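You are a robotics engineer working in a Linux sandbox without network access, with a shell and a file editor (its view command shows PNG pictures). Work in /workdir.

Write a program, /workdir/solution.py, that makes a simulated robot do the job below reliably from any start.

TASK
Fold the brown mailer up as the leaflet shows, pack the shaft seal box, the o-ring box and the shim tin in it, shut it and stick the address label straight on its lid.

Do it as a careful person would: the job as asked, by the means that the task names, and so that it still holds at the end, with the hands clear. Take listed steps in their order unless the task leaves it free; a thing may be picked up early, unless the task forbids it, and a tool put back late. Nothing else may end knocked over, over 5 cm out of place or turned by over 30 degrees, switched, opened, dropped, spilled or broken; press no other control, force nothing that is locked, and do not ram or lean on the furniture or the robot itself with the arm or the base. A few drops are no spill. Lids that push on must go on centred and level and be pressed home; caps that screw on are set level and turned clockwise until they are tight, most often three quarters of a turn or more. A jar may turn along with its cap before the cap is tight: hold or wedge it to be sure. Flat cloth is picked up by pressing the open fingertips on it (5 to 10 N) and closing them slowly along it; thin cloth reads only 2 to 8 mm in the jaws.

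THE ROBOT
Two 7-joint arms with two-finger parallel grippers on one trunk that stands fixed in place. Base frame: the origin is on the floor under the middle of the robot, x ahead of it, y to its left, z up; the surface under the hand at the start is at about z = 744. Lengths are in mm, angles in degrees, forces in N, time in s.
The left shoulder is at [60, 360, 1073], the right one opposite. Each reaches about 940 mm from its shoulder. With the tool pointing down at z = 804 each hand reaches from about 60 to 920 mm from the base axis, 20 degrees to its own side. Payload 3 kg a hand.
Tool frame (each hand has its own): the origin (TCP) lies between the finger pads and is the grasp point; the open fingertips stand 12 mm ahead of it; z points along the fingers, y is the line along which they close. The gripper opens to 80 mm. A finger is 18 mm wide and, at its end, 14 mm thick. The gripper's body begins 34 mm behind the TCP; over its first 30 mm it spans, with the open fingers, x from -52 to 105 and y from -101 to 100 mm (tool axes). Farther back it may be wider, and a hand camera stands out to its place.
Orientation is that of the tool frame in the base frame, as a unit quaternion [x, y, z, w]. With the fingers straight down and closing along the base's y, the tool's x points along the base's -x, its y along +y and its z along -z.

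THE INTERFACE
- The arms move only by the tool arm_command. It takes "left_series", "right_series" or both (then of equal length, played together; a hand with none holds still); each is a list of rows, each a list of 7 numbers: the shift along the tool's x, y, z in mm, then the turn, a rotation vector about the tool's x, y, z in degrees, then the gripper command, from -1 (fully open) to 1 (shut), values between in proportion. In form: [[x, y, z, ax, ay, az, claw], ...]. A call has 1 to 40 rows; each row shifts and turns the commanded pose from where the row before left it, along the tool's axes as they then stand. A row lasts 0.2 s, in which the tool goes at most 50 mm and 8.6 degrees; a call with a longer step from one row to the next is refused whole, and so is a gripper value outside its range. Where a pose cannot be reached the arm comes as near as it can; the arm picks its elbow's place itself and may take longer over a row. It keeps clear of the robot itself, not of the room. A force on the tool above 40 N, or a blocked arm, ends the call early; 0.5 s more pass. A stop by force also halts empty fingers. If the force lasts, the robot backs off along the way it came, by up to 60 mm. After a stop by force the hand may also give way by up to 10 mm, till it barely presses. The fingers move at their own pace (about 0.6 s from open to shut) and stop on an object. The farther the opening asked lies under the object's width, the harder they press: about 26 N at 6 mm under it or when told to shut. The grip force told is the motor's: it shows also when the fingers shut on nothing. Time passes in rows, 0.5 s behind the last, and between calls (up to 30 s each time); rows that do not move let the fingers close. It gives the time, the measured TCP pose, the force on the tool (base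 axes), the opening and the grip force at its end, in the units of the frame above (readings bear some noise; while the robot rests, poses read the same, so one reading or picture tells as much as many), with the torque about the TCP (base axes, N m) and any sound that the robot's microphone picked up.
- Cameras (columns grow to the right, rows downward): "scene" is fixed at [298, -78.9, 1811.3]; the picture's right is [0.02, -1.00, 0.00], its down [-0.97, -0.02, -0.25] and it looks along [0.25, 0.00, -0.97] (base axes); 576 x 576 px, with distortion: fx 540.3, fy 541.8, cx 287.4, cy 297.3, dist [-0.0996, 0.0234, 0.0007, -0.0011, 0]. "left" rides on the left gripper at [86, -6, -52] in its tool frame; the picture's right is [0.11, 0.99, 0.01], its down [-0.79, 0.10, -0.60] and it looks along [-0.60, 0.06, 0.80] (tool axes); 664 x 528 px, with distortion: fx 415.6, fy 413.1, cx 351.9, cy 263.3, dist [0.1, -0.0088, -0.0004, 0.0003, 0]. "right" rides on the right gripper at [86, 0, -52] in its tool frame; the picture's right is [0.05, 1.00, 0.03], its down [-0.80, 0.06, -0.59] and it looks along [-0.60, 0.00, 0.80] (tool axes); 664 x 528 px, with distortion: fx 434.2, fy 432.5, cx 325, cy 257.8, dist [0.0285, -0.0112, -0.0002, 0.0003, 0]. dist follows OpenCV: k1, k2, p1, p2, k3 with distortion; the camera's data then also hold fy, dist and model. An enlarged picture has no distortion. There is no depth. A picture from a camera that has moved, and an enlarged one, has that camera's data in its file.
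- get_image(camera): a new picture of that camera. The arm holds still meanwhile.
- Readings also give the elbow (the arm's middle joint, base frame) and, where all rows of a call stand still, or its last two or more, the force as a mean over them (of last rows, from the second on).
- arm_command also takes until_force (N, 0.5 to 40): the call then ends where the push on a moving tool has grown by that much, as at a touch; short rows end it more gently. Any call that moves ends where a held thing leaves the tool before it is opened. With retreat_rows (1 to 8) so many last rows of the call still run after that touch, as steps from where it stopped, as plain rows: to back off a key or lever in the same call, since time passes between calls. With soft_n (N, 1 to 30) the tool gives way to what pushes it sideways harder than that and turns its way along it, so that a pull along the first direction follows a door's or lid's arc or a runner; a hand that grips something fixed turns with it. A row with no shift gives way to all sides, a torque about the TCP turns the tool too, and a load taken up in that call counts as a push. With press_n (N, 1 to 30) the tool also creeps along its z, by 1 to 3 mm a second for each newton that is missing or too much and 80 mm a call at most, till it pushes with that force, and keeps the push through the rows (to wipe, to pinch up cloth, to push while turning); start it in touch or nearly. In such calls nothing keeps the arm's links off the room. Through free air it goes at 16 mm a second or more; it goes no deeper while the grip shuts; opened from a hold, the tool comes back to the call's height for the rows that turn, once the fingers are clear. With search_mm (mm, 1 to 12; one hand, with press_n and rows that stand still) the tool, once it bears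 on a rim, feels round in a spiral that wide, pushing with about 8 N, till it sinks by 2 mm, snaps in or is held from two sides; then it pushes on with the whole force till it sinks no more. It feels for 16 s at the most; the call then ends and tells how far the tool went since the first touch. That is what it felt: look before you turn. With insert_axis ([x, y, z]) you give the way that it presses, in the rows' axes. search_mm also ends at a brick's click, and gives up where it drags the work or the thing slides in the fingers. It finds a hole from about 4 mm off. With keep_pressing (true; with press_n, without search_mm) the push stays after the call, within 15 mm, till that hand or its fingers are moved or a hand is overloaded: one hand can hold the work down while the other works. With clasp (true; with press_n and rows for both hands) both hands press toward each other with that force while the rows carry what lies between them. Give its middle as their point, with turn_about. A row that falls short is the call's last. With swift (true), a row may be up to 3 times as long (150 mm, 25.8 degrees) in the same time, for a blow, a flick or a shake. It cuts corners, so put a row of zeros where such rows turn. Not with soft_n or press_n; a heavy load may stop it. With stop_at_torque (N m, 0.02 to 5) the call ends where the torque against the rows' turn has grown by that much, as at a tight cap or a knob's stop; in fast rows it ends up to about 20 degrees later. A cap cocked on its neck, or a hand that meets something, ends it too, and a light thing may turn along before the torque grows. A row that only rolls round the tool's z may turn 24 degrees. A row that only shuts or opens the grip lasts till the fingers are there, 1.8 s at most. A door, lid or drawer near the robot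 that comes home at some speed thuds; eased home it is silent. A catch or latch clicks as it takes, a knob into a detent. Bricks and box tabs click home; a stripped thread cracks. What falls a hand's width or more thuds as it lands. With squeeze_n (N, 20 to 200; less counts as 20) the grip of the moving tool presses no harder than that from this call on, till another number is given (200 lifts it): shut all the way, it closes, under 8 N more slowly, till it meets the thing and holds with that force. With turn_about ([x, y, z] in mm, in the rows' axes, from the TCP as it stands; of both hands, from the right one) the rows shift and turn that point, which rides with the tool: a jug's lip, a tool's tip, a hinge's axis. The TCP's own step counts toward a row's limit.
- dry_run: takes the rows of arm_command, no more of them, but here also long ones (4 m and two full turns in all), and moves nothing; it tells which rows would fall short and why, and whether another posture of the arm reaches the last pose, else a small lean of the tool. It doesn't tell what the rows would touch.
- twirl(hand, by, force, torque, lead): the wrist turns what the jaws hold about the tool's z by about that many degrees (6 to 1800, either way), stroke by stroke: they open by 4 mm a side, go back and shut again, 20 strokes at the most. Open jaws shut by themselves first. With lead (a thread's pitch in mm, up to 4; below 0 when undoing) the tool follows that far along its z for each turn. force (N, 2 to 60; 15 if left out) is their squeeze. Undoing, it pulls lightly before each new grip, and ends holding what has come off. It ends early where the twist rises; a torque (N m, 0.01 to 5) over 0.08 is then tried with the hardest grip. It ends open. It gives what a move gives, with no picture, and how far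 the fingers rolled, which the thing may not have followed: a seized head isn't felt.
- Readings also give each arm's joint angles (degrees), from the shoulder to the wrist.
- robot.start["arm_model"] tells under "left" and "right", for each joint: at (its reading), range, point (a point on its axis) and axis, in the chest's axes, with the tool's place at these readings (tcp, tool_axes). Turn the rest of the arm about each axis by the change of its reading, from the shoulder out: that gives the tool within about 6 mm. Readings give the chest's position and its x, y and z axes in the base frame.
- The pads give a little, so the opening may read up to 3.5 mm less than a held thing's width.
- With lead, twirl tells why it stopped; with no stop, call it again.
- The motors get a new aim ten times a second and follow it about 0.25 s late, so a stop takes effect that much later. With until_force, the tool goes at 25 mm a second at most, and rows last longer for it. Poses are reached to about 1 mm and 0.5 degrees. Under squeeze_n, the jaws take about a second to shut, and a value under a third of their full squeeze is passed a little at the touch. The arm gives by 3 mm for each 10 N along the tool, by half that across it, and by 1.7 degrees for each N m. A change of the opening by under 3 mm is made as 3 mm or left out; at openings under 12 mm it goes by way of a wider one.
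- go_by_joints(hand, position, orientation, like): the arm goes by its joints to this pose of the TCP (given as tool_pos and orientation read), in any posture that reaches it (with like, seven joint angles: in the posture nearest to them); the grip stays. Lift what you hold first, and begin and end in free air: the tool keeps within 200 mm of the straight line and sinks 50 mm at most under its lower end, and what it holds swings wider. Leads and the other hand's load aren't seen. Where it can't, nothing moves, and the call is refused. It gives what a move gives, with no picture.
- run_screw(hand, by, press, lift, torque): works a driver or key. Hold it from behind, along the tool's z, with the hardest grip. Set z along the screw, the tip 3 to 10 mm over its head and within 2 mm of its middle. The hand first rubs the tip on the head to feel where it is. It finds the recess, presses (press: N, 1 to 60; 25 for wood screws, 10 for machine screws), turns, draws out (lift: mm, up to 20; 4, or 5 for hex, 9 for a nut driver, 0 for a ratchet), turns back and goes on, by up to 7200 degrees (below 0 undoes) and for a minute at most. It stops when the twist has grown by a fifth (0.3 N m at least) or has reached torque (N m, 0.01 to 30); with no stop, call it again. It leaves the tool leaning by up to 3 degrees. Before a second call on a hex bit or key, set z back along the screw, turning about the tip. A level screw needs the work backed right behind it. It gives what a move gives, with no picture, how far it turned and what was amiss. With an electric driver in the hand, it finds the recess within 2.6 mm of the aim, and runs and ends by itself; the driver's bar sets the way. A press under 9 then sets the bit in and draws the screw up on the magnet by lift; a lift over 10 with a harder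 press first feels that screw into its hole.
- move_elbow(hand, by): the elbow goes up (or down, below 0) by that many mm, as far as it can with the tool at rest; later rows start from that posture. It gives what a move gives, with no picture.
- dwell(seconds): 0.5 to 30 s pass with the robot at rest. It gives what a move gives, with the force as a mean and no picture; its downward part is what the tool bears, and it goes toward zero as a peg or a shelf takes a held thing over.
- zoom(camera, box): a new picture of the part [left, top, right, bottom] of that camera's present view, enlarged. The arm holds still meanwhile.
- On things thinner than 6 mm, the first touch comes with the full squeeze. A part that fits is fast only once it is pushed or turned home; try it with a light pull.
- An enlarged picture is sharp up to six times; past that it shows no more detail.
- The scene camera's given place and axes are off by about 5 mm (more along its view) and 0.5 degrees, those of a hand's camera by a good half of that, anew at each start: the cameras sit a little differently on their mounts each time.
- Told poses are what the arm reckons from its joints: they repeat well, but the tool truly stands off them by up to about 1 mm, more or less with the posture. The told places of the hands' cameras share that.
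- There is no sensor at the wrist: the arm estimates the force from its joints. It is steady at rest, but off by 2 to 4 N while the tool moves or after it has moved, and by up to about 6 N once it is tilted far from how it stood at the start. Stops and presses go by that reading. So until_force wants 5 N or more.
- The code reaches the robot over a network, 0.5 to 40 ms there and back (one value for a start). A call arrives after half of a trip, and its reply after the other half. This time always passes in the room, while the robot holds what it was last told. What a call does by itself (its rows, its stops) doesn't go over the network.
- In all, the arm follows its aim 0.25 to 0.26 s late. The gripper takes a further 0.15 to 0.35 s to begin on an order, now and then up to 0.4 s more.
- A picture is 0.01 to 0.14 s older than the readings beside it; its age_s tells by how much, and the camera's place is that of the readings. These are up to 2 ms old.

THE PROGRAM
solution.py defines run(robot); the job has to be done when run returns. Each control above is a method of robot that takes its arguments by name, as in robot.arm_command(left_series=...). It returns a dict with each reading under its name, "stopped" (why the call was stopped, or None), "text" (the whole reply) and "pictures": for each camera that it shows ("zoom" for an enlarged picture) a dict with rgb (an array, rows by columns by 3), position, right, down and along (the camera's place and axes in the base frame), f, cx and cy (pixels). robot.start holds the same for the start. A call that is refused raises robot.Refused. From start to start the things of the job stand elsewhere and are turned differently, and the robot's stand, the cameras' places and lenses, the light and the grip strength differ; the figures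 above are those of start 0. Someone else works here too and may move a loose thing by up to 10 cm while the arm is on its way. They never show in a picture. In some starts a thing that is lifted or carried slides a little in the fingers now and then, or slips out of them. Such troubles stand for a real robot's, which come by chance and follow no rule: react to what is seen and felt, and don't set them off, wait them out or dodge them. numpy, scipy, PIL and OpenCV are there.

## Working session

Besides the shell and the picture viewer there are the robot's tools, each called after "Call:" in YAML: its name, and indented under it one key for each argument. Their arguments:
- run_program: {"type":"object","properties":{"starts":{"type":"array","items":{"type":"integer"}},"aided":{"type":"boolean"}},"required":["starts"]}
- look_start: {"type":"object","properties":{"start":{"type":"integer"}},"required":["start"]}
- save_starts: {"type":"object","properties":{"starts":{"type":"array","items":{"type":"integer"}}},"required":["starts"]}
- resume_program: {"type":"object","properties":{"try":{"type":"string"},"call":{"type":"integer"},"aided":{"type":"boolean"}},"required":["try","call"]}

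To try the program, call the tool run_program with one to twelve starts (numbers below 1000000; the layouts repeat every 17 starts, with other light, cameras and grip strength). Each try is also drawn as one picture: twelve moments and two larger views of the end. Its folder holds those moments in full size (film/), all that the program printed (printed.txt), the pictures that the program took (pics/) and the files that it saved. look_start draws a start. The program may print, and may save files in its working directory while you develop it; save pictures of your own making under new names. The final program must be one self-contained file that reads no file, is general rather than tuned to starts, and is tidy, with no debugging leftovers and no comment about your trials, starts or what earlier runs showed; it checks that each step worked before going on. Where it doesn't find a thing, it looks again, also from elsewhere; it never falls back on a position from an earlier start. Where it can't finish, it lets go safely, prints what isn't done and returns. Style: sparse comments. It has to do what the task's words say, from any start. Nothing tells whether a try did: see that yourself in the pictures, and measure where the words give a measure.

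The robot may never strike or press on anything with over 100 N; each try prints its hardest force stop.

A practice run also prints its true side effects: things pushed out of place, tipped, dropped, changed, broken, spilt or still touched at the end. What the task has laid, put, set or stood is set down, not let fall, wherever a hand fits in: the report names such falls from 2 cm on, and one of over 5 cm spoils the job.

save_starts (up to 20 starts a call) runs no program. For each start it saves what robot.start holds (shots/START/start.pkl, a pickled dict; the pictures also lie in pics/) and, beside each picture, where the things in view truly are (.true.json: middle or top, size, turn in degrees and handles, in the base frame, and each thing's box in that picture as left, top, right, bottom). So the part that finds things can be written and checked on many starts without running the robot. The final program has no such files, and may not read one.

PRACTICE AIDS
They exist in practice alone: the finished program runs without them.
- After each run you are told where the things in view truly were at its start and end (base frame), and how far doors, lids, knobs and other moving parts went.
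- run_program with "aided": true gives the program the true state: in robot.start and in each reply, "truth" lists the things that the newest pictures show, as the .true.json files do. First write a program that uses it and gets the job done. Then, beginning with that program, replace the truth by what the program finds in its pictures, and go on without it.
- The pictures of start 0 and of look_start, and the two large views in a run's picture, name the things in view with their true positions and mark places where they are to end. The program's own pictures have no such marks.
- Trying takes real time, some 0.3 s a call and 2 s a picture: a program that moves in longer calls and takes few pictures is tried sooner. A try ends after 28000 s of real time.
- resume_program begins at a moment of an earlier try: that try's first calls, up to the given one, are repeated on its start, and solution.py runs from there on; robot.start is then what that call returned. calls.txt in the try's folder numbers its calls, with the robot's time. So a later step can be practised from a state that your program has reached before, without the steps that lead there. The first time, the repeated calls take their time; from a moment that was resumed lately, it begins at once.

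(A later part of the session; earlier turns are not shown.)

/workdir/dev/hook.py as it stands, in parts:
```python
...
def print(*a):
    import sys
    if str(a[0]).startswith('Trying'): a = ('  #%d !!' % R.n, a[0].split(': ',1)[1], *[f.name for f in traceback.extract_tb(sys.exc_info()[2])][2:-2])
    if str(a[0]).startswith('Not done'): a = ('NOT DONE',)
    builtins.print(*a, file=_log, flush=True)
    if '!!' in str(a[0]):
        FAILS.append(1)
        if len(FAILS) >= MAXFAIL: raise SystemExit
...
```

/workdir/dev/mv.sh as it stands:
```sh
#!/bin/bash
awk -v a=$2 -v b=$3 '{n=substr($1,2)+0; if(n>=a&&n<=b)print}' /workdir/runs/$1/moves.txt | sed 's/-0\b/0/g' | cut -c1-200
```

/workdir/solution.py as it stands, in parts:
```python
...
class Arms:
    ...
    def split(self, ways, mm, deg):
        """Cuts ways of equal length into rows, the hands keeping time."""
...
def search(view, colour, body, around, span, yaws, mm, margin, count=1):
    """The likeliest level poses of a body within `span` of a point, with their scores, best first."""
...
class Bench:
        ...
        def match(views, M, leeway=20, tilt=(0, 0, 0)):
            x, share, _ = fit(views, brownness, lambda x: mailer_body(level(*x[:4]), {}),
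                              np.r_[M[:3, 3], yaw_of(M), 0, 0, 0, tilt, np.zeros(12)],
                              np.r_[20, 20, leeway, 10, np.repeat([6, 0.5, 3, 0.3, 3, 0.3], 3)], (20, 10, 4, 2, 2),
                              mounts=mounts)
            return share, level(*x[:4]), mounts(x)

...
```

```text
truly, parts that move: brown mailer right lid wing turns from 90 (shut) to 0 (open) degrees: 0 at the start, 0 to 151.3 on the way, 89.1 at the end; brown mailer right back ear turns from 90 (shut) to 0 (open) degrees: 0 at the start, -35.2 to 147.5 on the way, 89.5 at the end; brown mailer left inner wall turns from 90 (shut) to 0 (open) degrees: 0 at the start, 0 to 110.7 on the way, 98.3 at the end; brown mailer left wall top turns from 90 (shut) to 0 (open) degrees: 0 at the start, -0.2 to 98.7 on the way, 80.9 at the end; brown mailer lid turns from 90 (shut) to 0 (open) degrees: -0 at the start, -115.6 to 91.4 on the way, 91.2 at the end; brown mailer tuck flap turns from 90 (shut) to 0 (open) degrees: -0 at the start, -0.4 to 133.6 on the way, 88.3 at the end; brown mailer right inner wall turns from 90 (shut) to 0 (open) degrees: 0 at the start, 0 to 110.9 on the way, 97.8 at the end; brown mailer right wall top turns from 90 (shut) to 0 (open) degrees: 0 at the start, 0 to 90.2 on the way, 81.5 at the end
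While packing, the shim tin slipped out
Trying to pack the shim tin: the shim tin is not in the mailer
While packing, the shim tin slipped out
Trying to pack the shim tin: the shim tin is not in the mailer

start 830000: the program ran to its end; ended at 1001 s after 664 calls; force stops 2, the hardest at 132 N; side effects: none; picture: runs/112_start830000/film.png
truly, at the start (base frame, mm): brown mailer middle [428.0, 21.0, 747.0], turned -133.0 degrees; shaft seal box middle [662.0, 98.0, 755.0], turned -39.0 degrees; brown mailer inside top [431.0, 19.0, 749.0], turned -133.0 degrees; o-ring box middle [685.0, 197.0, 754.0], turned 125.0 degrees; shim tin middle [496.0, 338.0, 754.0], turned -146.0 degrees; address label middle [561.0, -312.0, 821.0], turned -131.0 degrees; label feeder middle [592.0, -338.0, 783.0], turned -131.0 degrees; brown mailer tuck flap middle [622.0, -158.0, 747.0], turned to -0.0 degrees (shut 90.0, open 0.0); brown mailer left front ear middle [441.0, 167.0, 747.0], turned to -0.0 degrees (shut 90.0, open 0.0); brown mailer left inner wall middle [560.0, 164.0, 747.0], turned to 0.0 degrees (shut 90.0, open 0.0); brown mailer left wall top middle [536.0, 139.0, 747.0], turned to 0.0 degrees (shut 90.0, open 0.0); brown mailer right lid wing middle [489.0, -178.0, 747.0], turned to 0.0 degrees (shut 90.0, open 0.0); brown mailer lid middle [560.0, -100.0, 747.0], turned to -0.0 degrees (shut 90.0, open 0.0); brown mailer left outer wall middle [513.0, 113.0, 747.0], turned to -0.0 degrees (shut 90.0, open 0.0); mailer leaflet middle [870.0, -140.0, 878.0], turned -103.0 degrees; brown mailer left lid wing middle [632.0, -23.0, 747.0], turned to 0.0 degrees (shut 90.0, open 0.0)
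truly, at the end (base frame, mm): brown mailer middle [524.0, 38.0, 747.0], turned -106.0 degrees; address label middle [520.0, 18.0, 810.0], turned -106.0 degrees; label feeder middle [592.0, -338.0, 783.0], turned -131.0 degrees; brown mailer left wall top middle [549.0, 125.0, 811.0], turned to 81.0 degrees (shut 90.0, open 0.0); brown mailer right wall top middle [500.0, -48.0, 811.0], turned to 81.7 degrees (shut 90.0, open 0.0); brown mailer left outer wall middle [550.0, 128.0, 779.0], turned to 89.6 degrees (shut 90.0, open 0.0); brown mailer left lid wing middle [548.0, 117.0, 784.0], turned to 90.4 degrees (shut 90.0, open 0.0); brown mailer left inner wall middle [548.0, 121.0, 780.0], turned to 98.2 degrees (shut 90.0, open 0.0); brown mailer right outer wall middle [499.0, -52.0, 779.0], turned to 89.6 degrees (shut 90.0, open 0.0); brown mailer right lid wing middle [502.0, -41.0, 784.0], turned to 89.3 degrees (shut 90.0, open 0.0); brown mailer right inner wall middle [501.0, -45.0, 780.0], turned to 97.6 degrees (shut 90.0, open 0.0); brown mailer lid middle [525.0, 38.0, 808.0], turned to 91.3 degrees (shut 90.0, open 0.0); brown mailer front wall middle [467.0, 55.0, 778.0], turned to 89.4 degrees (shut 90.0, open 0.0); brown mailer tuck flap middle [470.0, 54.0, 777.0], turned to 88.3 degrees (shut 90.0, open 0.0); brown mailer back wall middle [581.0, 22.0, 779.0], turned to 91.0 degrees (shut 90.0, open 0.0); mailer leaflet middle [870.0, -140.0, 878.0], turned -103.0 degrees
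truly, parts that move: brown mailer tuck flap turns from 90 (shut) to 0 (open) degrees: -0 at the start, -0.4 to 133 on the way, 88.3 at the end; brown mailer left front ear turns from 90 (shut) to 0 (open) degrees: -0 at the start, -0 to 155.3 on the way, 89.5 at the end; brown mailer left inner wall turns from 90 (shut) to 0 (open) degrees: 0 at the start, 0 to 109.9 on the way, 98.2 at the end; brown mailer left wall top turns from 90 (shut) to 0 (open) degrees: 0 at the start, -0.2 to 98.2 on the way, 81 at the end; brown mailer right lid wing turns from 90 (shut) to 0 (open) degrees: 0 at the start, 0 to 152 on the way, 89.3 at the end; brown mailer lid turns from 90 (shut) to 0 (open) degrees: -0 at the start, -116 to 91.5 on the way, 91.3 at the end; brown mailer left outer wall turns from 90 (shut) to 0 (open) degrees: -0 at the start, -0.2 to 90.4 on the way, 89.6 at the end; brown mailer left lid wing turns from 90 (shut) to 0 (open) degrees: 0 at the start, -0.4 to 155.6 on the way, 90.4 at the end
```

```bash
cd /workdir && cp solution.py tmp/final_112.py && ls runs/112_start830000; grep -v -E "arm_command$|get_image$|zoom$|move_elbow$|go_by_joints$" runs/112_start830000/calls.txt | head; cat > tmp/stops2.py <<'EOF'
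import glob,re,sys,collections
n=collections.Counter(); rows=[]
for f in sorted(glob.glob('runs/*/log.txt')):
    if int(f[5:8])<int(sys.argv[1]): continue
    mv={l.split()[0]:l.strip() for l in open(f.replace('log','moves'))}; st=-1
    for l in open(f):
        m=re.match(r'\[(\d+)\]',l)
        if m: st=int(m[1]); n[st]+=1
        m=re.search(r'(#\d+) STOP row (\d+) \((\w).*: (\d+) N',l)
        if m: rows.append((st,f[5:-8].replace('start',''),m[1],'r'+m[2],m[3],m[4]+'N',' '.join(re.findall(r'[LRlr]\(.*?\)|g\d+',mv.get(m[1],'')))))
for r in sorted(rows): print(*r)
print(sorted(n.items()))
EOF
python3 tmp/stops2.py 85
```

```text
calls.txt
film
film.png
pics
printed.txt
solution.py
1 086_105 #93 r6 l 46N L(102,249,-0) g10 R(-168,-82,-1) g0
1 086_107 #99 r7 r 61N L(-160,82,-1) g0 R(160,-81,-1) g1
1 086_109 #116 r4 l 40N l(-6,28,5) g79 R(55,-37,54) g80
1 086_109 #121 r3 l 40N l(-6,27,5) g80 R(51,-70,38) g3
1 095_151 #81 r4 r 40N l(-6,27,5) g80 R(53,-38,53) g80
1 095_152 #106 r4 r 49N l(-6,27,5) g80 R(54,-37,53) g80
1 101_156 #105 r22 l 40N L(149,140,-1) g0 R(-264,146,-1) g0
1 101_156 #127 r9 l 55N L(-166,84,-1) g0 R(160,-81,-1) g0
1 101_161 #113 r3 l 40N l(-7,27,5) g79 R(55,-37,53) g80
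1 101_166 #110 r4 l 40N L(-54,-37,53) g80 r(6,27,5) g80
1 102_175 #102 r10 r 62N L(-160,83,-1) g0 R(160,-82,-1) g0
1 107_510003 #159 r15 l 61N L(-160,-81,-1) g10 R(93,251,-1) g0
1 110_4049 #183 r2 l 44N L(-56,-37,53) g80 r(6,27,5) g80
1 110_510003 #106 r3 l 40N L(98,245,-1) g1 R(-164,-79,-1) g0
1 110_510003 #132 r9 l 40N L(-57,244,-1) g0 R(151,-102,-1) g0
1 110_510020 #132 r10 l 42N L(-73,237,-1) g10 R(173,-95,-1) g0
1 110_510020 #181 r5 r 40N L(-56,-65,50) g80 r(6,28,5) g80
2 086_104 #139 r8 r 40N l(-36,238,68) g80 R(45,-8,5) g80
2 090_122 #255 r2 r 40N L(-53,-5,181) g80 r(44,-9,4) g80
2 090_129 #114 r1 r 62N l(-278,-41,311) g80 R(60,-69,36) g3
2 090_131 #159 r8 l 40N L(-45,-10,4) g80 r(36,239,66) g80
2 095_138 #127 r8 r 40N l(-36,239,67) g80 R(46,-10,4) g80
2 095_140 #179 r8 r 40N l(-36,240,67) g80 R(45,-10,5) g80
2 095_151 #125 r13 r 40N L(-44,57,185) g80 r(44,-9,3) g80
2 101_140 #134 r21 l 42N l(-45,-8,4) g80 R(53,-8,181) g80
2 101_157 #131 r22 l 40N l(-44,-8,4) g80 R(54,-10,180) g80
2 102_175 #181 r12 l 40N l(-44,-9,4) g80 R(35,117,175) g80
3 086_110 #221 r10 r 44N l(-56,-62,39) g3 R(197,-103,36) g80
3 086_110 #223 r4 r 40N l(-56,-62,39) g3 R(177,-75,30) g80
3 095_140 #265 r20 l 45N L(137,-55,16) g70 r(-277,-121,311) g80
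3 095_140 #266 r12 l 46N L(134,-55,13) g69 R(-278,-121,311) g80
3 095_140 #267 r10 l 44N L(133,-55,12) g70 R(-276,-122,311) g80
3 095_140 #268 r10 l 41N L(133,-55,12) g70 R(-277,-121,311) g80
3 102_176 #277 r7 r 40N l(-53,-60,35) g3 R(92,-20,21) g11
4 086_107 #355 r7 l 40N L(-91,-19,21) g11 r(54,-60,38) g3
4 090_127 #341 r7 l 44N L(-93,-18,22) g10 r(54,-60,35) g3
10 101_168 #621 r2 l 115N L(-218,-127,-2) g62 r(285,-16,310) g80
11 092_126 #601 r2 l 88N L(-101,-42,63) g80 r(25,44,152) g31
11 092_126 #602 r21 l 45N L(-94,-37,60) g80 R(26,45,150) g31
11 092_126 #603 r7 l 42N L(-92,-36,60) g80 R(26,46,150) g31
11 092_126 #604 r8 l 49N L(-91,-34,59) g80 R(25,45,151) g31
11 092_126 #626 r3 l 50N L(-106,-45,64) g80 r(24,43,151) g30
11 092_126 #627 r22 l 48N L(-92,-36,60) g80 R(26,46,150) g30
11 092_126 #628 r8 l 47N L(-92,-34,60) g80 R(26,45,151) g30
11 092_126 #629 r8 l 50N L(-91,-34,60) g80 R(25,44,151) g30
11 092_126 #651 r2 l 63N L(-99,-38,64) g80 r(24,44,151) g30
11 092_126 #652 r25 l 48N L(-93,-35,61) g80 R(26,45,151) g30
11 092_126 #653 r8 l 45N L(-92,-34,61) g80 R(26,45,150) g30
11 092_126 #654 r7 l 43N L(-91,-33,61) g80 R(25,45,150) g30
[(0, 65), (1, 63), (2, 62), (3, 57), (4, 55), (5, 55), (6, 55), (7, 55), (8, 55), (9, 55), (10, 55), (11, 59), (12, 58), (13, 53)]
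```

```bash
cd /workdir && cat > solution.py <<'EOF'
def run(robot):
    s = robot.start
    print(s.get("stopped"), s.get("left_tool_pos"), s.get("right_tool_pos"), s.get("left_grip_width"), s.get("right_grip_width"))
EOF
cp solution.py tmp/probe.py; python3 - <<'EOF'
L=[l.split() for l in open('/workdir/runs/112_start830000/calls.txt') if l[0].isdigit()]
o=[];t0=0
for l in L:
    t=float(l[1]); k=l[3]
    if k=='zoom': o.append('\nZ%s:'%l[0])
    elif k=='arm_command': o.append('%.1f'%(t-t0))
    else: o.append({'get_image':'i','move_elbow':'e','go_by_joints':'J'}[k])
    t0=t
print(' '.join(o))
EOF
```

```text
J 1.0 0.8 0.9 e 2.2 e 2.5 1.8 e 1.6 2.0 i e e 3.1 2.7 2.4 
Z19: i i 2.4 e 2.5 i 3.2 i 2.4 e i 2.8 1.6 e 1.8 i 3.0 i 2.4 e i 2.8 4.3 e 1.5 1.7 4.7 1.8 2.4 3.3 1.2 i 2.2 0.8 4.4 0.8 2.2 2.3 
Z58: i i 2.0 4.8 0.7 1.6 2.9 3.8 3.4 1.1 1.1 1.0 2.6 3.3 
Z73: i i 1.0 0.8 1.3 e 1.6 1.9 1.5 e 
Z84: i i 1.3 1.5 2.4 2.1 2.3 1.2 1.5 1.2 1.2 1.3 1.5 4.4 8.6 1.1 2.3 2.4 1.1 1.0 e 2.1 1.4 
Z108: i i 7.7 3.0 i 2.2 0.8 0.9 1.1 3.0 4.7 1.1 1.6 1.2 0.8 2.9 0.8 1.3 
Z127: i i 1.5 2.1 2.4 1.0 0.7 
Z135: i i 0.9 1.8 0.9 0.7 2.3 2.8 i 1.5 0.9 1.2 2.7 3.3 1.1 1.7 1.2 0.8 2.5 i 1.4 1.0 1.1 2.9 3.8 1.1 1.5 1.2 2.6 2.1 e 1.3 
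Z168: i i 1.5 2.1 5.4 1.4 0.8 
Z176: i i 2.8 1.7 0.8 1.6 2.0 1.9 2.4 1.3 2.9 1.2 2.3 1.0 8.6 2.7 3.2 1.1 2.2 2.6 
Z197: i i 2.6 2.2 
Z202: i i 1.5 1.5 1.4 5.2 2.3 1.6 2.0 8.5 e 3.0 4.1 2.2 1.1 2.0 1.8 
Z220: i i 2.1 3.4 e 0.9 
Z227: i i 1.7 1.9 1.7 0.8 0.8 
Z235: i i 0.8 1.8 1.1 5.3 2.4 0.7 e 1.8 e 
Z247: i i 1.6 2.1 2.5 1.0 0.7 
Z255: i i 2.2 0.9 1.4 6.5 2.5 2.9 1.8 e 2.3 2.4 e 1.1 e 5.7 2.5 4.1 1.1 e 1.3 5.4 1.9 1.8 
Z280: i i 2.9 e 0.8 0.7 2.4 1.5 6.1 2.6 2.1 
Z292: i i 2.6 0.7 3.1 3.8 1.5 1.2 1.2 2.1 2.1 1.6 2.5 2.3 1.1 1.1 2.4 0.7 1.7 1.1 2.5 5.6 
Z315: i i 3.3 1.8 0.7 
Z321: i i 1.7 2.4 3.8 1.5 0.8 
Z329: i i 2.3 e 0.7 1.0 3.5 2.3 1.7 1.4 6.5 2.6 2.4 1.4 e 0.8 1.4 1.4 2.8 0.9 e 0.9 1.4 e 4.6 2.5 2.4 
Z357: i i 2.9 0.8 1.9 1.1 6.2 2.7 1.8 1.0 
Z368: i i 2.5 0.8 2.5 3.7 1.6 1.2 1.2 1.5 2.2 1.1 1.5 2.4 1.6 1.9 2.3 1.2 1.1 2.3 0.7 1.8 1.1 2.0 1.0 2.8 
Z395: i i 2.9 1.9 1.0 
Z401: i i 1.3 2.1 0.7 
Z407: i i 2.0 1.1 1.9 2.8 0.7 8.4 1.9 2.2 1.3 0.7 1.7 1.2 2.2 2.2 
Z424: i i 2.2 2.8 0.8 
Z430: i i 1.5 2.1 0.8 
Z436: i i 2.6 1.1 1.2 8.5 2.6 2.5 0.8 1.9 1.2 2.2 1.5 3.0 
Z451: i i 1.9 2.8 e 2.2 
Z458: i i 1.4 2.2 2.9 1.2 0.8 
Z466: i i 2.7 1.6 1.2 8.5 2.6 2.5 1.5 1.7 1.1 2.6 3.3 
Z480: i i 1.3 1.9 i 1.4 1.0 1.1 2.8 0.9 1.7 2.2 
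Z493: i i 1.5 1.5 1.5 1.6 0.8 1.3 i 
Z503: i i 1.0 2.7 i 1.4 0.9 1.2 2.9 1.1 2.6 2.1 
Z516: i i 1.4 1.6 1.5 1.7 1.2 i 
Z525: i i 1.0 1.4 1.6 i 1.3 1.0 1.1 2.9 0.9 1.0 3.0 
Z539: i i 1.4 1.6 1.5 1.5 0.8 1.2 i 
Z549: i i 2.1 1.0 0.9 e 0.7 0.8 
Z558: i i 1.5 2.1 5.2 1.6 0.7 
Z566: i i 2.3 1.1 1.2 4.1 2.4 1.3 1.5 0.9 1.0 0.7 1.3 0.8 0.9 1.9 4.1 1.7 2.0 1.3 8.5 1.2 1.5 0.9 2.2 e 3.0 0.9 
Z595: i i 2.1 0.8 1.5 i 2.2 i 1.7 1.8 1.7 1.8 1.7 1.8 2.9 e 0.7 e 0.7 2.2 3.1 e i 0.9 2.5 
Z621: i i 1.3 3.4 2.3 1.8 1.5 3.1 1.8 2.1 1.3 1.4 1.9 1.0 0.9 1.9 0.9 0.9 2.0 0.9 0.9 2.0 1.0 1.0 1.9 0.9 2.9 1.6 2.6 1.5 0.8 0.7 0.9 e 0.7 
Z657: i i 2.2 i i 0.9 2.8
```

Call:
resume_program:
  try: "112_start830000"
  call: 170

```text
start 830000: the program ran to its end; ended at 270 s after 0 calls; force stops 1, the hardest at 132 N; side effects: none; picture: runs/113_start830000/film.png
truly, at the start (base frame, mm): brown mailer middle [428.0, 21.0, 747.0], turned -133.0 degrees; shaft seal box middle [662.0, 98.0, 755.0], turned -39.0 degrees; brown mailer inside top [431.0, 19.0, 749.0], turned -133.0 degrees; o-ring box middle [685.0, 197.0, 754.0], turned 125.0 degrees; shim tin middle [496.0, 338.0, 754.0], turned -146.0 degrees; address label middle [561.0, -312.0, 821.0], turned -131.0 degrees; label feeder middle [592.0, -338.0, 783.0], turned -131.0 degrees; brown mailer tuck flap middle [622.0, -158.0, 747.0], turned to -0.0 degrees (shut 90.0, open 0.0); brown mailer left front ear middle [441.0, 167.0, 747.0], turned to -0.0 degrees (shut 90.0, open 0.0); brown mailer left inner wall middle [560.0, 164.0, 747.0], turned to 0.0 degrees (shut 90.0, open 0.0); brown mailer left wall top middle [536.0, 139.0, 747.0], turned to 0.0 degrees (shut 90.0, open 0.0); brown mailer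 right lid wing middle [489.0, -178.0, 747.0], turned to 0.0 degrees (shut 90.0, open 0.0); brown mailer lid middle [560.0, -100.0, 747.0], turned to -0.0 degrees (shut 90.0, open 0.0); brown mailer left outer wall middle [513.0, 113.0, 747.0], turned to -0.0 degrees (shut 90.0, open 0.0); mailer leaflet middle [870.0, -140.0, 878.0], turned -103.0 degrees; brown mailer left lid wing middle [632.0, -23.0, 747.0], turned to 0.0 degrees (shut 90.0, open 0.0)
truly, at the end (base frame, mm): brown mailer middle [441.0, -20.0, 747.0], turned -90.0 degrees; shaft seal box middle [660.0, 500.0, 755.0], turned -39.0 degrees; brown mailer inside top [445.0, -19.0, 749.0], turned -90.0 degrees; o-ring box middle [779.0, 480.0, 754.0], turned 126.0 degrees; shim tin middle [539.0, 560.0, 754.0], turned -146.0 degrees; address label middle [561.0, -312.0, 821.0], turned -131.0 degrees; brown mailer front wall middle [373.0, -20.0, 777.0], turned to 73.7 degrees (shut 90.0, open 0.0); brown mailer right front ear middle [375.0, -136.0, 776.0], turned to 0.0 degrees (shut 90.0, open 0.0); brown mailer right outer wall middle [442.0, -145.0, 747.0], turned to 0.1 degrees (shut 90.0, open 0.0); brown mailer right wall top middle [442.0, -179.0, 747.0], turned to -0.0 degrees (shut 90.0, open 0.0); brown mailer left front ear middle [373.0, 96.0, 776.0], turned to 0.2 degrees (shut 90.0, open 0.0); brown mailer right inner wall middle [443.0, -214.0, 747.0], turned to -0.0 degrees (shut 90.0, open 0.0); brown mailer back wall middle [532.0, -19.0, 747.0], turned to -0.0 degrees (shut 90.0, open 0.0); brown mailer right back ear middle [531.0, -135.0, 747.0], turned to 0.1 degrees (shut 90.0, open 0.0); brown mailer left outer wall middle [440.0, 105.0, 747.0], turned to 0.4 degrees (shut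 90.0, open 0.0); brown mailer left wall top middle [440.0, 140.0, 748.0], turned to 0.0 degrees (shut 90.0, open 0.0)
truly, parts that move: brown mailer tuck flap turns from 90 (shut) to 0 (open) degrees: -0 at the start, -0 to -0 on the way, 0 at the end; brown mailer left front ear turns from 90 (shut) to 0 (open) degrees: -0 at the start, -0 to 0.2 on the way, 0.2 at the end; brown mailer left inner wall turns from 90 (shut) to 0 (open) degrees: 0 at the start, 0 to 0 on the way, 0 at the end; brown mailer left wall top turns from 90 (shut) to 0 (open) degrees: 0 at the start, 0 to 0 on the way, 0 at the end; brown mailer right lid wing turns from 90 (shut) to 0 (open) degrees: 0 at the start, 0 to 0.2 on the way, 0.2 at the end; brown mailer lid turns from 90 (shut) to 0 (open) degrees: -0 at the start, -0 to 0.3 on the way, 0.3 at the end; brown mailer left outer wall turns from 90 (shut) to 0 (open) degrees: -0 at the start, -0 to 0.9 on the way, 0.4 at the end; brown mailer left lid wing turns from 90 (shut) to 0 (open) degrees: 0 at the start, 0 to 0.9 on the way, 0.9 at the end
None [462.3, 269.8, 1067.8] [355.7, -75.5, 842.7] 79.5 69.5
```

```bash
cd /workdir && cat > dev/dur.py <<'EOF'
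import sys
L=[l.split() for l in open(f'/workdir/runs/{sys.argv[1]}/calls.txt') if l[0].isdigit()]
o=[];t0=0
for l in L:
    t=float(l[1]); k=l[3]
    if int(sys.argv[2])<=int(l[0])<=int(sys.argv[3]):
        o.append('\nZ%s:'%l[0] if k=='zoom' else '%.1f'%(t-t0) if k=='arm_command' else {'get_image':'i','move_elbow':'e','go_by_joints':'J'}[k])
    t0=t
print(' '.join(o))
EOF
python3 dev/dur.py 110_start510009 50 110; dev/mv.sh 110_start510009 82 104 | cut -c1-130; grep -n "def front_script" -A28 src/d_scripts.py
```

```text
0.8 4.3 0.8 2.0 2.0 e 1.2 
Z57: i i 1.2 4.8 0.9 1.6 2.9 3.8 3.4 1.2 1.1 1.0 2.8 3.3 
Z72: i i 1.0 0.8 1.9 0.8 e 0.8 2.4 1.2 
Z83: i i 1.3 1.5 3.1 2.2 1.9 1.4 1.2 1.3 1.2 1.6 3.1 8.6 1.2 2.1 2.4 1.0 0.9 e 0.7 2.3 1.4 
Z107: i i
#82  L(-55,-104,97) f(0,-1,-3) g80 j20 r(7,26,93) f(0,2,0) g80 j26 M(1,0,0)/1 t0 
#86  l(-56,-103,97) f(1,-1,-2) g80 j20 R(6,26,11) f(0,1,0) g80 j21 M(1,0,0)/1 t0 
#87  l(-55,-103,97) f(1,-1,-2) g80 j20 R(7,26,4) f(2,2,21) g80 j21 M(0,1,0)/1 t0 
#88  L(-56,-85,6) f(3,-1,-2) g80 j34 r(7,26,4) f(2,2,21) g80 j21 M(0,1,0)/1 t0 
#89  L(-55,-78,35) f(2,-4,-4) g80 j32 r(6,26,4) f(1,3,20) g80 j21 M(0,1,0)/1 t0 F23
#90  L(-55,-37,54) f(0,-6,-1) g80 j40 r(7,27,4) f(3,2,21) g80 j21 M(0,1,0)/0 t0 F71
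#91  L(-53,-39,48) f(-1,-2,-1) g80 j34 r(7,27,4) f(3,2,21) g80 j21 M(0,1,0)/0 t0 F65
#92  L(-53,-47,44) f(1,-4,-2) g60 j34 r(7,27,4) f(3,2,21) g80 j21 M(0,1,0)/0 t0 
#93  L(-53,-57,40) f(0,-4,-3) g41 j35 r(7,27,4) f(3,2,21) g80 j21 M(0,1,0)/0 t0 
#94  L(-53,-66,37) f(1,-3,-3) g20 j33 r(7,27,4) f(3,3,21) g80 j21 M(0,1,0)/0 t0 
#95  L(-53,-72,34) f(0,1,0) g3 j32 r(7,27,4) f(3,2,21) g80 j21 M(0,1,0)/0 t0 F67
#96  l(-53,-73,34) f(2,-1,-1) g3 j32 R(230,80,150) f(0,1,0) g80 j15 M(-1,1,0)/0 t0 
#97  L(-55,-36,29) f(2,-2,2) g3 j32 r(230,80,150) f(1,0,0) g80 j15 M(1,0,0)/0 t0 F128
#98  L(-55,-36,29) f(2,-2,2) g3 j32 r(230,80,150) f(1,0,1) g80 j15 M(1,0,0)/0 t0 
#99  L(-54,-68,37) f(3,3,8) g3 j34 r(229,80,150) f(0,1,0) g80 j15 M(3,-1,4)/-1 t2 F76 beL2 sL2
#100  L(-55,-68,37) f(2,0,0) g44 j34 r(230,80,150) f(0,1,0) g80 j15 M(3,-1,0)/-1 t0 F74 sL1
#101  L(-57,-73,61) f(2,0,0) g44 j31 r(230,80,149) f(0,2,-1) g80 j15 M(3,-1,0)/-1 t0 
#102  L(-60,-80,89) f(0,1,-3) g44 j25 r(230,80,150) f(0,2,0) g80 j15 M(3,-1,0)/-1 t0 
#103 move_elbow L(-60,-80,89) f(1,-1,-2) g44 j26 r(229,80,150) f(0,2,0) g80 j15 M(3,-1,0)/-1 t0 
#104  L(-61,-83,103) f(3,1,0) g44 j23 r(230,80,149) f(0,2,0) g80 j15 M(3,-1,0)/-1 t0 
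50:def front_script(over):
51-    """Scoops the front wall up where it overhangs the table, pinches it and creases it."""
52-    def scoop(y, z, lean=26):
53-        return hand((55, y, z), (1, 0), (0, -lean), (0, 40, 12))
54-
55-    def lift(angle):
56-        c, s = np.multiply(cs(angle), np.interp(angle, [20, 45], [56, 49]))
57-        return scoop(-59 - c, s, np.interp(angle, [40, 80], [26, 10]))
58-
59-    def pinch(angle, gap=0):
60-        return front_grip(angle, 55, np.interp(angle, [68, 90], [10, 0])) @ pose(-max(0, gap / 2 - 1.5) * Y)
61-
62-    press = hand((-15, 80, 1.5), (-1, 0), (-18, -0.5), (9, 54, 12))
63-    rest = 0.6 * over
64-    return [hold(up(press, 90), gap=80, far=True), work(scoop(-140, 80), gap=80, far=True), LOOK,
65-            *press_down(press),
66-            work([scoop(-138, 60), scoop(-138, -10), scoop(-121, -10)], mm=15),
67-            work([scoop(-116, -9), lift(20)], mm=5), work(arc(lift, 20, 72)),
68-            *[work(pinch(68, gap), gap=gap) for gap in (80, 60, 40, 20)], work(pinch(68), gap=0, rest=4),
69-            hold([up(press, 110), hand((-230, 80, 150), (-1, 0))]),
70-            work(arc(pinch, 68, over), rest=32), work(arc(pinch, over, rest)), work(gap=44, rest=4),
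71-            work(back(pinch(rest), 70), mm=15)]
72-
73-
74-def tipped(grip, foot, height):
75-    """The grip turned about the line x = foot until the mailer's right end is that high."""
76-    return hinge(foot * X, Y, -np.degrees(height / (226 - foot))) @ grip
77-
78-
```

```bash
cd /workdir && cat > solution.py <<'EOF'
def run(robot):
    s = robot.start
    print(s.get("stopped"), *[s.get(h + k) for h in ("left", "right") for k in ("_tool_pos", "_orientation", "_ft_force", "_joint angles")])
    for c in ("left", "right", "scene"):
        robot.get_image(camera=c)
EOF
cp solution.py tmp/probe.py
```

```text
(no output)
```

Call:
resume_program:
  try: "112_start830000"
  call: 89

```text
start 830000: the program ran to its end; ended at 143 s after 3 calls; force stops 0; side effects: so mailer is still touched; so mailer back is still touched; picture: runs/114_start830000/film.png
truly, at the start (base frame, mm): brown mailer middle [428.0, 21.0, 747.0], turned -133.0 degrees; shaft seal box middle [662.0, 98.0, 755.0], turned -39.0 degrees; brown mailer inside top [431.0, 19.0, 749.0], turned -133.0 degrees; o-ring box middle [685.0, 197.0, 754.0], turned 125.0 degrees; shim tin middle [496.0, 338.0, 754.0], turned -146.0 degrees; address label middle [561.0, -312.0, 821.0], turned -131.0 degrees; label feeder middle [592.0, -338.0, 783.0], turned -131.0 degrees; brown mailer tuck flap middle [622.0, -158.0, 747.0], turned to -0.0 degrees (shut 90.0, open 0.0); brown mailer left front ear middle [441.0, 167.0, 747.0], turned to -0.0 degrees (shut 90.0, open 0.0); brown mailer left inner wall middle [560.0, 164.0, 747.0], turned to 0.0 degrees (shut 90.0, open 0.0); brown mailer left wall top middle [536.0, 139.0, 747.0], turned to 0.0 degrees (shut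 90.0, open 0.0); brown mailer right lid wing middle [489.0, -178.0, 747.0], turned to 0.0 degrees (shut 90.0, open 0.0); brown mailer lid middle [560.0, -100.0, 747.0], turned to -0.0 degrees (shut 90.0, open 0.0); brown mailer left outer wall middle [513.0, 113.0, 747.0], turned to -0.0 degrees (shut 90.0, open 0.0); mailer leaflet middle [870.0, -140.0, 878.0], turned -103.0 degrees; brown mailer left lid wing middle [632.0, -23.0, 747.0], turned to 0.0 degrees (shut 90.0, open 0.0)
truly, at the end (base frame, mm): brown mailer middle [391.0, -64.0, 747.0], turned -97.0 degrees; shaft seal box middle [662.0, 98.0, 755.0], turned -39.0 degrees; brown mailer inside top [395.0, -65.0, 749.0], turned -97.0 degrees; o-ring box middle [685.0, 197.0, 754.0], turned 125.0 degrees; shim tin middle [496.0, 338.0, 754.0], turned -146.0 degrees; address label middle [561.0, -312.0, 821.0], turned -131.0 degrees; brown mailer front wall middle [301.0, -53.0, 747.0], turned to 0.0 degrees (shut 90.0, open 0.0); brown mailer left front ear middle [317.0, 62.0, 747.0], turned to 0.2 degrees (shut 90.0, open 0.0); brown mailer back wall middle [481.0, -76.0, 747.0], turned to -0.0 degrees (shut 90.0, open 0.0); brown mailer left outer wall middle [407.0, 60.0, 747.0], turned to 0.0 degrees (shut 90.0, open 0.0); brown mailer right outer wall middle [375.0, -188.0, 747.0], turned to 0.0 degrees (shut 90.0, open 0.0); brown mailer right back ear middle [464.0, -191.0, 747.0], turned to 0.1 degrees (shut 90.0, open 0.0); brown mailer left wall top middle [411.0, 94.0, 747.0], turned to 0.0 degrees (shut 90.0, open 0.0); brown mailer left back ear middle [494.0, 40.0, 747.0], turned to 0.0 degrees (shut 90.0, open 0.0); brown mailer right wall top middle [370.0, -223.0, 747.0], turned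 to 0.0 degrees (shut 90.0, open 0.0); brown mailer lid middle [569.0, -87.0, 747.0], turned to 0.0 degrees (shut 90.0, open 0.0)
truly, parts that move: brown mailer tuck flap turns from 90 (shut) to 0 (open) degrees: -0 at the start, -0 to -0 on the way, -0 at the end; brown mailer left front ear turns from 90 (shut) to 0 (open) degrees: -0 at the start, -0 to 0.2 on the way, 0.2 at the end; brown mailer left inner wall turns from 90 (shut) to 0 (open) degrees: 0 at the start, 0 to 0 on the way, 0 at the end; brown mailer left wall top turns from 90 (shut) to 0 (open) degrees: 0 at the start, 0 to 0 on the way, 0 at the end; brown mailer right lid wing turns from 90 (shut) to 0 (open) degrees: 0 at the start, 0 to 0 on the way, 0 at the end; brown mailer lid turns from 90 (shut) to 0 (open) degrees: -0 at the start, -0 to -0 on the way, 0 at the end; brown mailer left outer wall turns from 90 (shut) to 0 (open) degrees: -0 at the start, -0 to -0 on the way, 0 at the end; brown mailer left lid wing turns from 90 (shut) to 0 (open) degrees: 0 at the start, 0 to 0 on the way, 0 at the end
None [308.8, 2.7, 765.9] [0.732, 0.642, 0.149, 0.17] [-1.5, 0.1, -1.0] [-9.4, 44.0, 59.5, 144.8, -110.3, 51.4, 42.3] [414.5, -77.9, 762.7] [-0.65, 0.744, 0.103, 0.12] [3.9, -3.3, 18.6] [-41.9, 59.6, 58.1, 139.6, -96.3, 29.2, 11.0]
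```

Call:
resume_program:
  try: "112_start830000"
  call: 91

```text
start 830000: the program ran to its end; ended at 148 s after 3 calls; force stops 0; side effects: so mailer is still touched; so mailer front is still touched; so mailer back is still touched; picture: runs/115_start830000/film.png
truly, at the start (base frame, mm): brown mailer middle [428.0, 21.0, 747.0], turned -133.0 degrees; shaft seal box middle [662.0, 98.0, 755.0], turned -39.0 degrees; brown mailer inside top [431.0, 19.0, 749.0], turned -133.0 degrees; o-ring box middle [685.0, 197.0, 754.0], turned 125.0 degrees; shim tin middle [496.0, 338.0, 754.0], turned -146.0 degrees; address label middle [561.0, -312.0, 821.0], turned -131.0 degrees; label feeder middle [592.0, -338.0, 783.0], turned -131.0 degrees; brown mailer tuck flap middle [622.0, -158.0, 747.0], turned to -0.0 degrees (shut 90.0, open 0.0); brown mailer left front ear middle [441.0, 167.0, 747.0], turned to -0.0 degrees (shut 90.0, open 0.0); brown mailer left inner wall middle [560.0, 164.0, 747.0], turned to 0.0 degrees (shut 90.0, open 0.0); brown mailer left wall top middle [536.0, 139.0, 747.0], turned to 0.0 degrees (shut 90.0, open 0.0); brown mailer right lid wing middle [489.0, -178.0, 747.0], turned to 0.0 degrees (shut 90.0, open 0.0); brown mailer lid middle [560.0, -100.0, 747.0], turned to -0.0 degrees (shut 90.0, open 0.0); brown mailer left outer wall middle [513.0, 113.0, 747.0], turned to -0.0 degrees (shut 90.0, open 0.0); mailer leaflet middle [870.0, -140.0, 878.0], turned -103.0 degrees; brown mailer left lid wing middle [632.0, -23.0, 747.0], turned to 0.0 degrees (shut 90.0, open 0.0)
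truly, at the end (base frame, mm): brown mailer middle [392.0, -65.0, 747.0], turned -98.0 degrees; shaft seal box middle [662.0, 98.0, 755.0], turned -39.0 degrees; brown mailer inside top [396.0, -65.0, 749.0], turned -98.0 degrees; o-ring box middle [685.0, 197.0, 754.0], turned 125.0 degrees; address label middle [561.0, -312.0, 821.0], turned -131.0 degrees; brown mailer back wall middle [482.0, -77.0, 747.0], turned to -0.0 degrees (shut 90.0, open 0.0); brown mailer front wall middle [324.0, -55.0, 777.0], turned to 71.2 degrees (shut 90.0, open 0.0); brown mailer left front ear middle [340.0, 60.0, 776.0], turned to 0.2 degrees (shut 90.0, open 0.0); brown mailer left outer wall middle [410.0, 59.0, 747.0], turned to 0.0 degrees (shut 90.0, open 0.0); brown mailer right outer wall middle [374.0, -188.0, 747.0], turned to 0.0 degrees (shut 90.0, open 0.0); brown mailer right back ear middle [464.0, -192.0, 747.0], turned to 0.1 degrees (shut 90.0, open 0.0); brown mailer left wall top middle [415.0, 94.0, 747.0], turned to 0.0 degrees (shut 90.0, open 0.0); brown mailer right front ear middle [308.0, -170.0, 776.0], turned to 0.0 degrees (shut 90.0, open 0.0); brown mailer left back ear middle [497.0, 38.0, 747.0], turned to 0.0 degrees (shut 90.0, open 0.0); brown mailer right wall top middle [369.0, -223.0, 747.0], turned to 0.0 degrees (shut 90.0, open 0.0); brown mailer lid middle [570.0, -90.0, 747.0], turned to 0.0 degrees (shut 90.0, open 0.0)
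truly, parts that move: brown mailer tuck flap turns from 90 (shut) to 0 (open) degrees: -0 at the start, -0 to -0 on the way, -0 at the end; brown mailer left front ear turns from 90 (shut) to 0 (open) degrees: -0 at the start, -0 to 0.2 on the way, 0.2 at the end; brown mailer left inner wall turns from 90 (shut) to 0 (open) degrees: 0 at the start, 0 to 0 on the way, 0 at the end; brown mailer left wall top turns from 90 (shut) to 0 (open) degrees: 0 at the start, 0 to 0 on the way, 0 at the end; brown mailer right lid wing turns from 90 (shut) to 0 (open) degrees: 0 at the start, 0 to 0 on the way, 0 at the end; brown mailer lid turns from 90 (shut) to 0 (open) degrees: -0 at the start, -0 to -0 on the way, 0 at the end; brown mailer left outer wall turns from 90 (shut) to 0 (open) degrees: -0 at the start, -0 to -0 on the way, 0 at the end; brown mailer left lid wing turns from 90 (shut) to 0 (open) degrees: 0 at the start, 0 to 0 on the way, 0 at the end
None [358.8, -4.4, 815.4] [0.75, 0.652, 0.074, 0.084] [-5.8, 1.5, 1.8] [-21.0, 42.7, 66.4, 139.8, -85.3, 44.2, 13.6] [415.3, -78.2, 762.7] [-0.648, 0.745, 0.101, 0.119] [3.3, -3.4, 18.7] [-41.8, 59.5, 58.1, 139.6, -96.1, 29.3, 11.1]
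```

```bash
cd /workdir && cat > dev/last3.py <<'EOF'
from PIL import Image
import glob,sys
d=sorted(glob.glob('/workdir/runs/*'))[-1] if len(sys.argv)<2 else '/workdir/runs/'+sys.argv[1]
fs=sorted(glob.glob(d+'/pics/*.png'))[-3:]
W=Image.new('RGB',(1560,520))
for i,f in enumerate(fs): im=Image.open(f).convert('RGB'); im.thumbnail((520,520)); W.paste(im,(520*i,0))
W.save('/workdir/tmp/a.png'); print(fs)
EOF
python3 dev/last3.py; ls runs/115*/film; sed -n 1,32p src/b_arms.py
```

```text
['/workdir/runs/115_start830000/pics/114_left.png', '/workdir/runs/115_start830000/pics/115_right.png', '/workdir/runs/115_start830000/pics/116_scene.png']
00_141s.png
01_141s.png
02_141s.png
03_148s.png
04_148s.png
05_148s.png
06_148s.png
07_148s.png
08_148s.png
09_148s.png
10_148s.png
11_148s.png


# ---------------------------------------------------------------- the arms

HAND_BALLS = np.array([(0, y, -56, 22) for y in np.linspace(-81, 81, 7)]
                      + [(0, y, -76, 29) for y in np.linspace(-72, 72, 5)]
                      + [(97, -5, -62, 22), (97, 5, -62, 22), (60, 0, -84, 14), (-38, 0, -64, 21), (0, 0, -135, 48)])
FINGER_BALLS = np.array([(0, s * y, z, r) for s in (1, -1) for y, z, r in ((8, 3, 9), (10, -10, 11), (12, -25, 13))])


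def hand_balls(tools, gap):
    balls = np.vstack([FINGER_BALLS + np.sign(FINGER_BALLS) * [0, gap / 2, 0, 0], HAND_BALLS])
    centres = balls[:, :3] @ tools[:, :3, :3].transpose(0, 2, 1) + tools[:, None, :3, 3]
    return np.dstack([centres, np.tile(balls[:, 3], (len(tools), 1))])


def clearance(balls, body):
    """For each set of balls (x, y, z, radius), its distance from a list of placed slabs."""
    least = np.full(len(balls), 999.0)
    for slab, T in body:
        least = np.minimum(least, (slab.distance(apply(inv(T), balls[..., :3])) - balls[..., 3]).min(1))
    return least


def apart(a, b):
    squares = ((a[..., :3] ** 2).sum(-1)[:, :, None] + (b[..., :3] ** 2).sum(-1)[:, None]
               - 2 * a[..., :3] @ b[..., :3].transpose(0, 2, 1))
    return (np.sqrt(squares.clip(0)) - a[:, :, None, 3] - b[:, None, :, 3]).min((1, 2))


class Chain:
    """One arm's kinematics, for many postures at once."""
```

View /workdir/tmp/a.png

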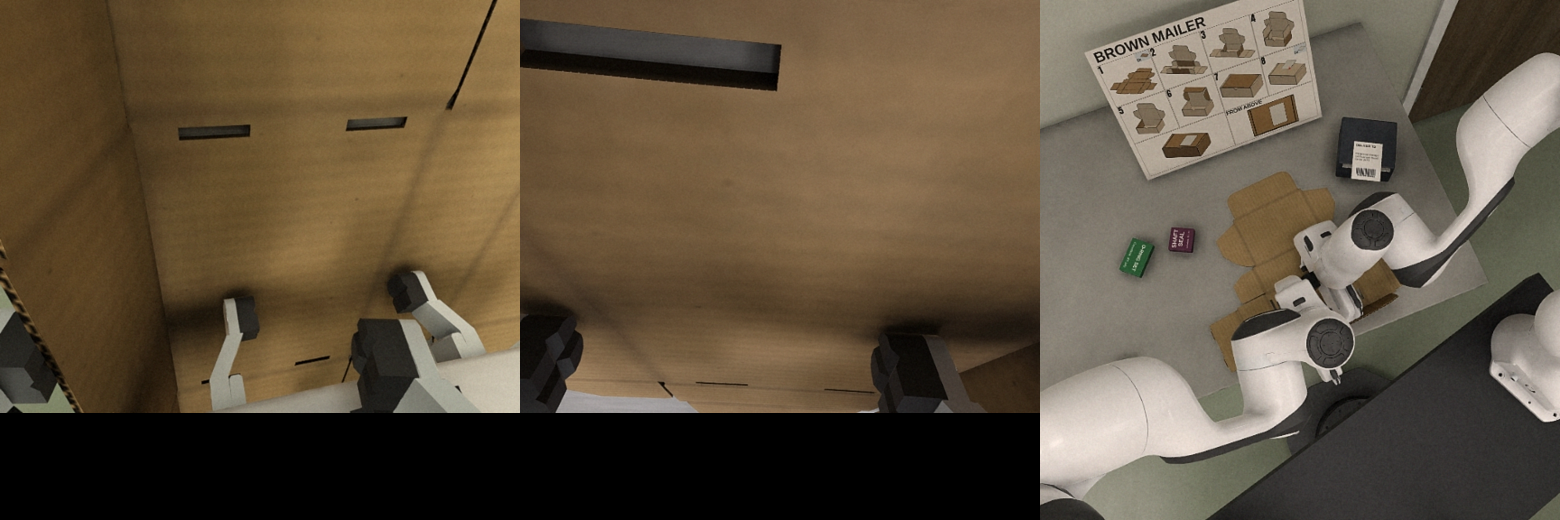

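Call:
resume_program:
  try: "112_start830000"
  call: 92

```text
start 830000: the program ran to its end; ended at 149 s after 3 calls; force stops 1, the hardest at 132 N; side effects: so mailer is still touched; so mailer front is still touched; picture: runs/116_start830000/film.png
truly, at the start (base frame, mm): brown mailer middle [428.0, 21.0, 747.0], turned -133.0 degrees; shaft seal box middle [662.0, 98.0, 755.0], turned -39.0 degrees; brown mailer inside top [431.0, 19.0, 749.0], turned -133.0 degrees; o-ring box middle [685.0, 197.0, 754.0], turned 125.0 degrees; shim tin middle [496.0, 338.0, 754.0], turned -146.0 degrees; address label middle [561.0, -312.0, 821.0], turned -131.0 degrees; label feeder middle [592.0, -338.0, 783.0], turned -131.0 degrees; brown mailer tuck flap middle [622.0, -158.0, 747.0], turned to -0.0 degrees (shut 90.0, open 0.0); brown mailer left front ear middle [441.0, 167.0, 747.0], turned to -0.0 degrees (shut 90.0, open 0.0); brown mailer left inner wall middle [560.0, 164.0, 747.0], turned to 0.0 degrees (shut 90.0, open 0.0); brown mailer left wall top middle [536.0, 139.0, 747.0], turned to 0.0 degrees (shut 90.0, open 0.0); brown mailer right lid wing middle [489.0, -178.0, 747.0], turned to 0.0 degrees (shut 90.0, open 0.0); brown mailer lid middle [560.0, -100.0, 747.0], turned to -0.0 degrees (shut 90.0, open 0.0); brown mailer left outer wall middle [513.0, 113.0, 747.0], turned to -0.0 degrees (shut 90.0, open 0.0); mailer leaflet middle [870.0, -140.0, 878.0], turned -103.0 degrees; brown mailer left lid wing middle [632.0, -23.0, 747.0], turned to 0.0 degrees (shut 90.0, open 0.0)
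truly, at the end (base frame, mm): brown mailer middle [395.0, -66.0, 748.0], turned -100.0 degrees; shaft seal box middle [662.0, 98.0, 755.0], turned -39.0 degrees; brown mailer inside top [399.0, -67.0, 749.0], turned -100.0 degrees; o-ring box middle [685.0, 197.0, 754.0], turned 125.0 degrees; shim tin middle [496.0, 338.0, 754.0], turned -146.0 degrees; address label middle [561.0, -312.0, 821.0], turned -131.0 degrees; brown mailer front wall middle [323.0, -54.0, 776.0], turned to 64.6 degrees (shut 90.0, open 0.0); brown mailer back wall middle [484.0, -81.0, 747.0], turned to 0.5 degrees (shut 90.0, open 0.0); brown mailer left front ear middle [344.0, 61.0, 776.0], turned to 0.2 degrees (shut 90.0, open 0.0); brown mailer left outer wall middle [416.0, 57.0, 748.0], turned to 0.1 degrees (shut 90.0, open 0.0); brown mailer right outer wall middle [373.0, -189.0, 748.0], turned to 0.1 degrees (shut 90.0, open 0.0); brown mailer right back ear middle [463.0, -195.0, 747.0], turned to 0.1 degrees (shut 90.0, open 0.0); brown mailer left wall top middle [422.0, 92.0, 748.0], turned to 0.0 degrees (shut 90.0, open 0.0); brown mailer left back ear middle [502.0, 34.0, 747.0], turned to 0.0 degrees (shut 90.0, open 0.0); brown mailer right front ear middle [304.0, -168.0, 775.0], turned to 0.0 degrees (shut 90.0, open 0.0); brown mailer right wall top middle [368.0, -223.0, 748.0], turned to 0.0 degrees (shut 90.0, open 0.0)
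truly, parts that move: brown mailer tuck flap turns from 90 (shut) to 0 (open) degrees: -0 at the start, -0 to -0 on the way, -0 at the end; brown mailer left front ear turns from 90 (shut) to 0 (open) degrees: -0 at the start, -0 to 0.2 on the way, 0.2 at the end; brown mailer left inner wall turns from 90 (shut) to 0 (open) degrees: 0 at the start, 0 to 0 on the way, 0 at the end; brown mailer left wall top turns from 90 (shut) to 0 (open) degrees: 0 at the start, 0 to 0 on the way, 0 at the end; brown mailer right lid wing turns from 90 (shut) to 0 (open) degrees: 0 at the start, 0 to 0 on the way, 0 at the end; brown mailer lid turns from 90 (shut) to 0 (open) degrees: -0 at the start, -0 to -0 on the way, 0 at the end; brown mailer left outer wall turns from 90 (shut) to 0 (open) degrees: -0 at the start, -0 to 0.1 on the way, 0.1 at the end; brown mailer left lid wing turns from 90 (shut) to 0 (open) degrees: 0 at the start, 0 to 0 on the way, 0 at the end
stopped in row 4 (left hand): the force on the tool passed its limit at 132 N (the readings are from after the stop); the commanded pose is now the measured one [357.6, -4.0, 811.4] [0.751, 0.642, 0.069, 0.14] [-1.1, 0.2, -2.4] [-21.5, 41.9, 64.6, 141.7, -96.6, 39.2, 21.5] [416.4, -78.5, 763.4] [-0.649, 0.744, 0.104, 0.116] [4.4, -1.6, 5.3] [-42.0, 59.5, 58.3, 139.5, -95.1, 29.3, 10.1]
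```

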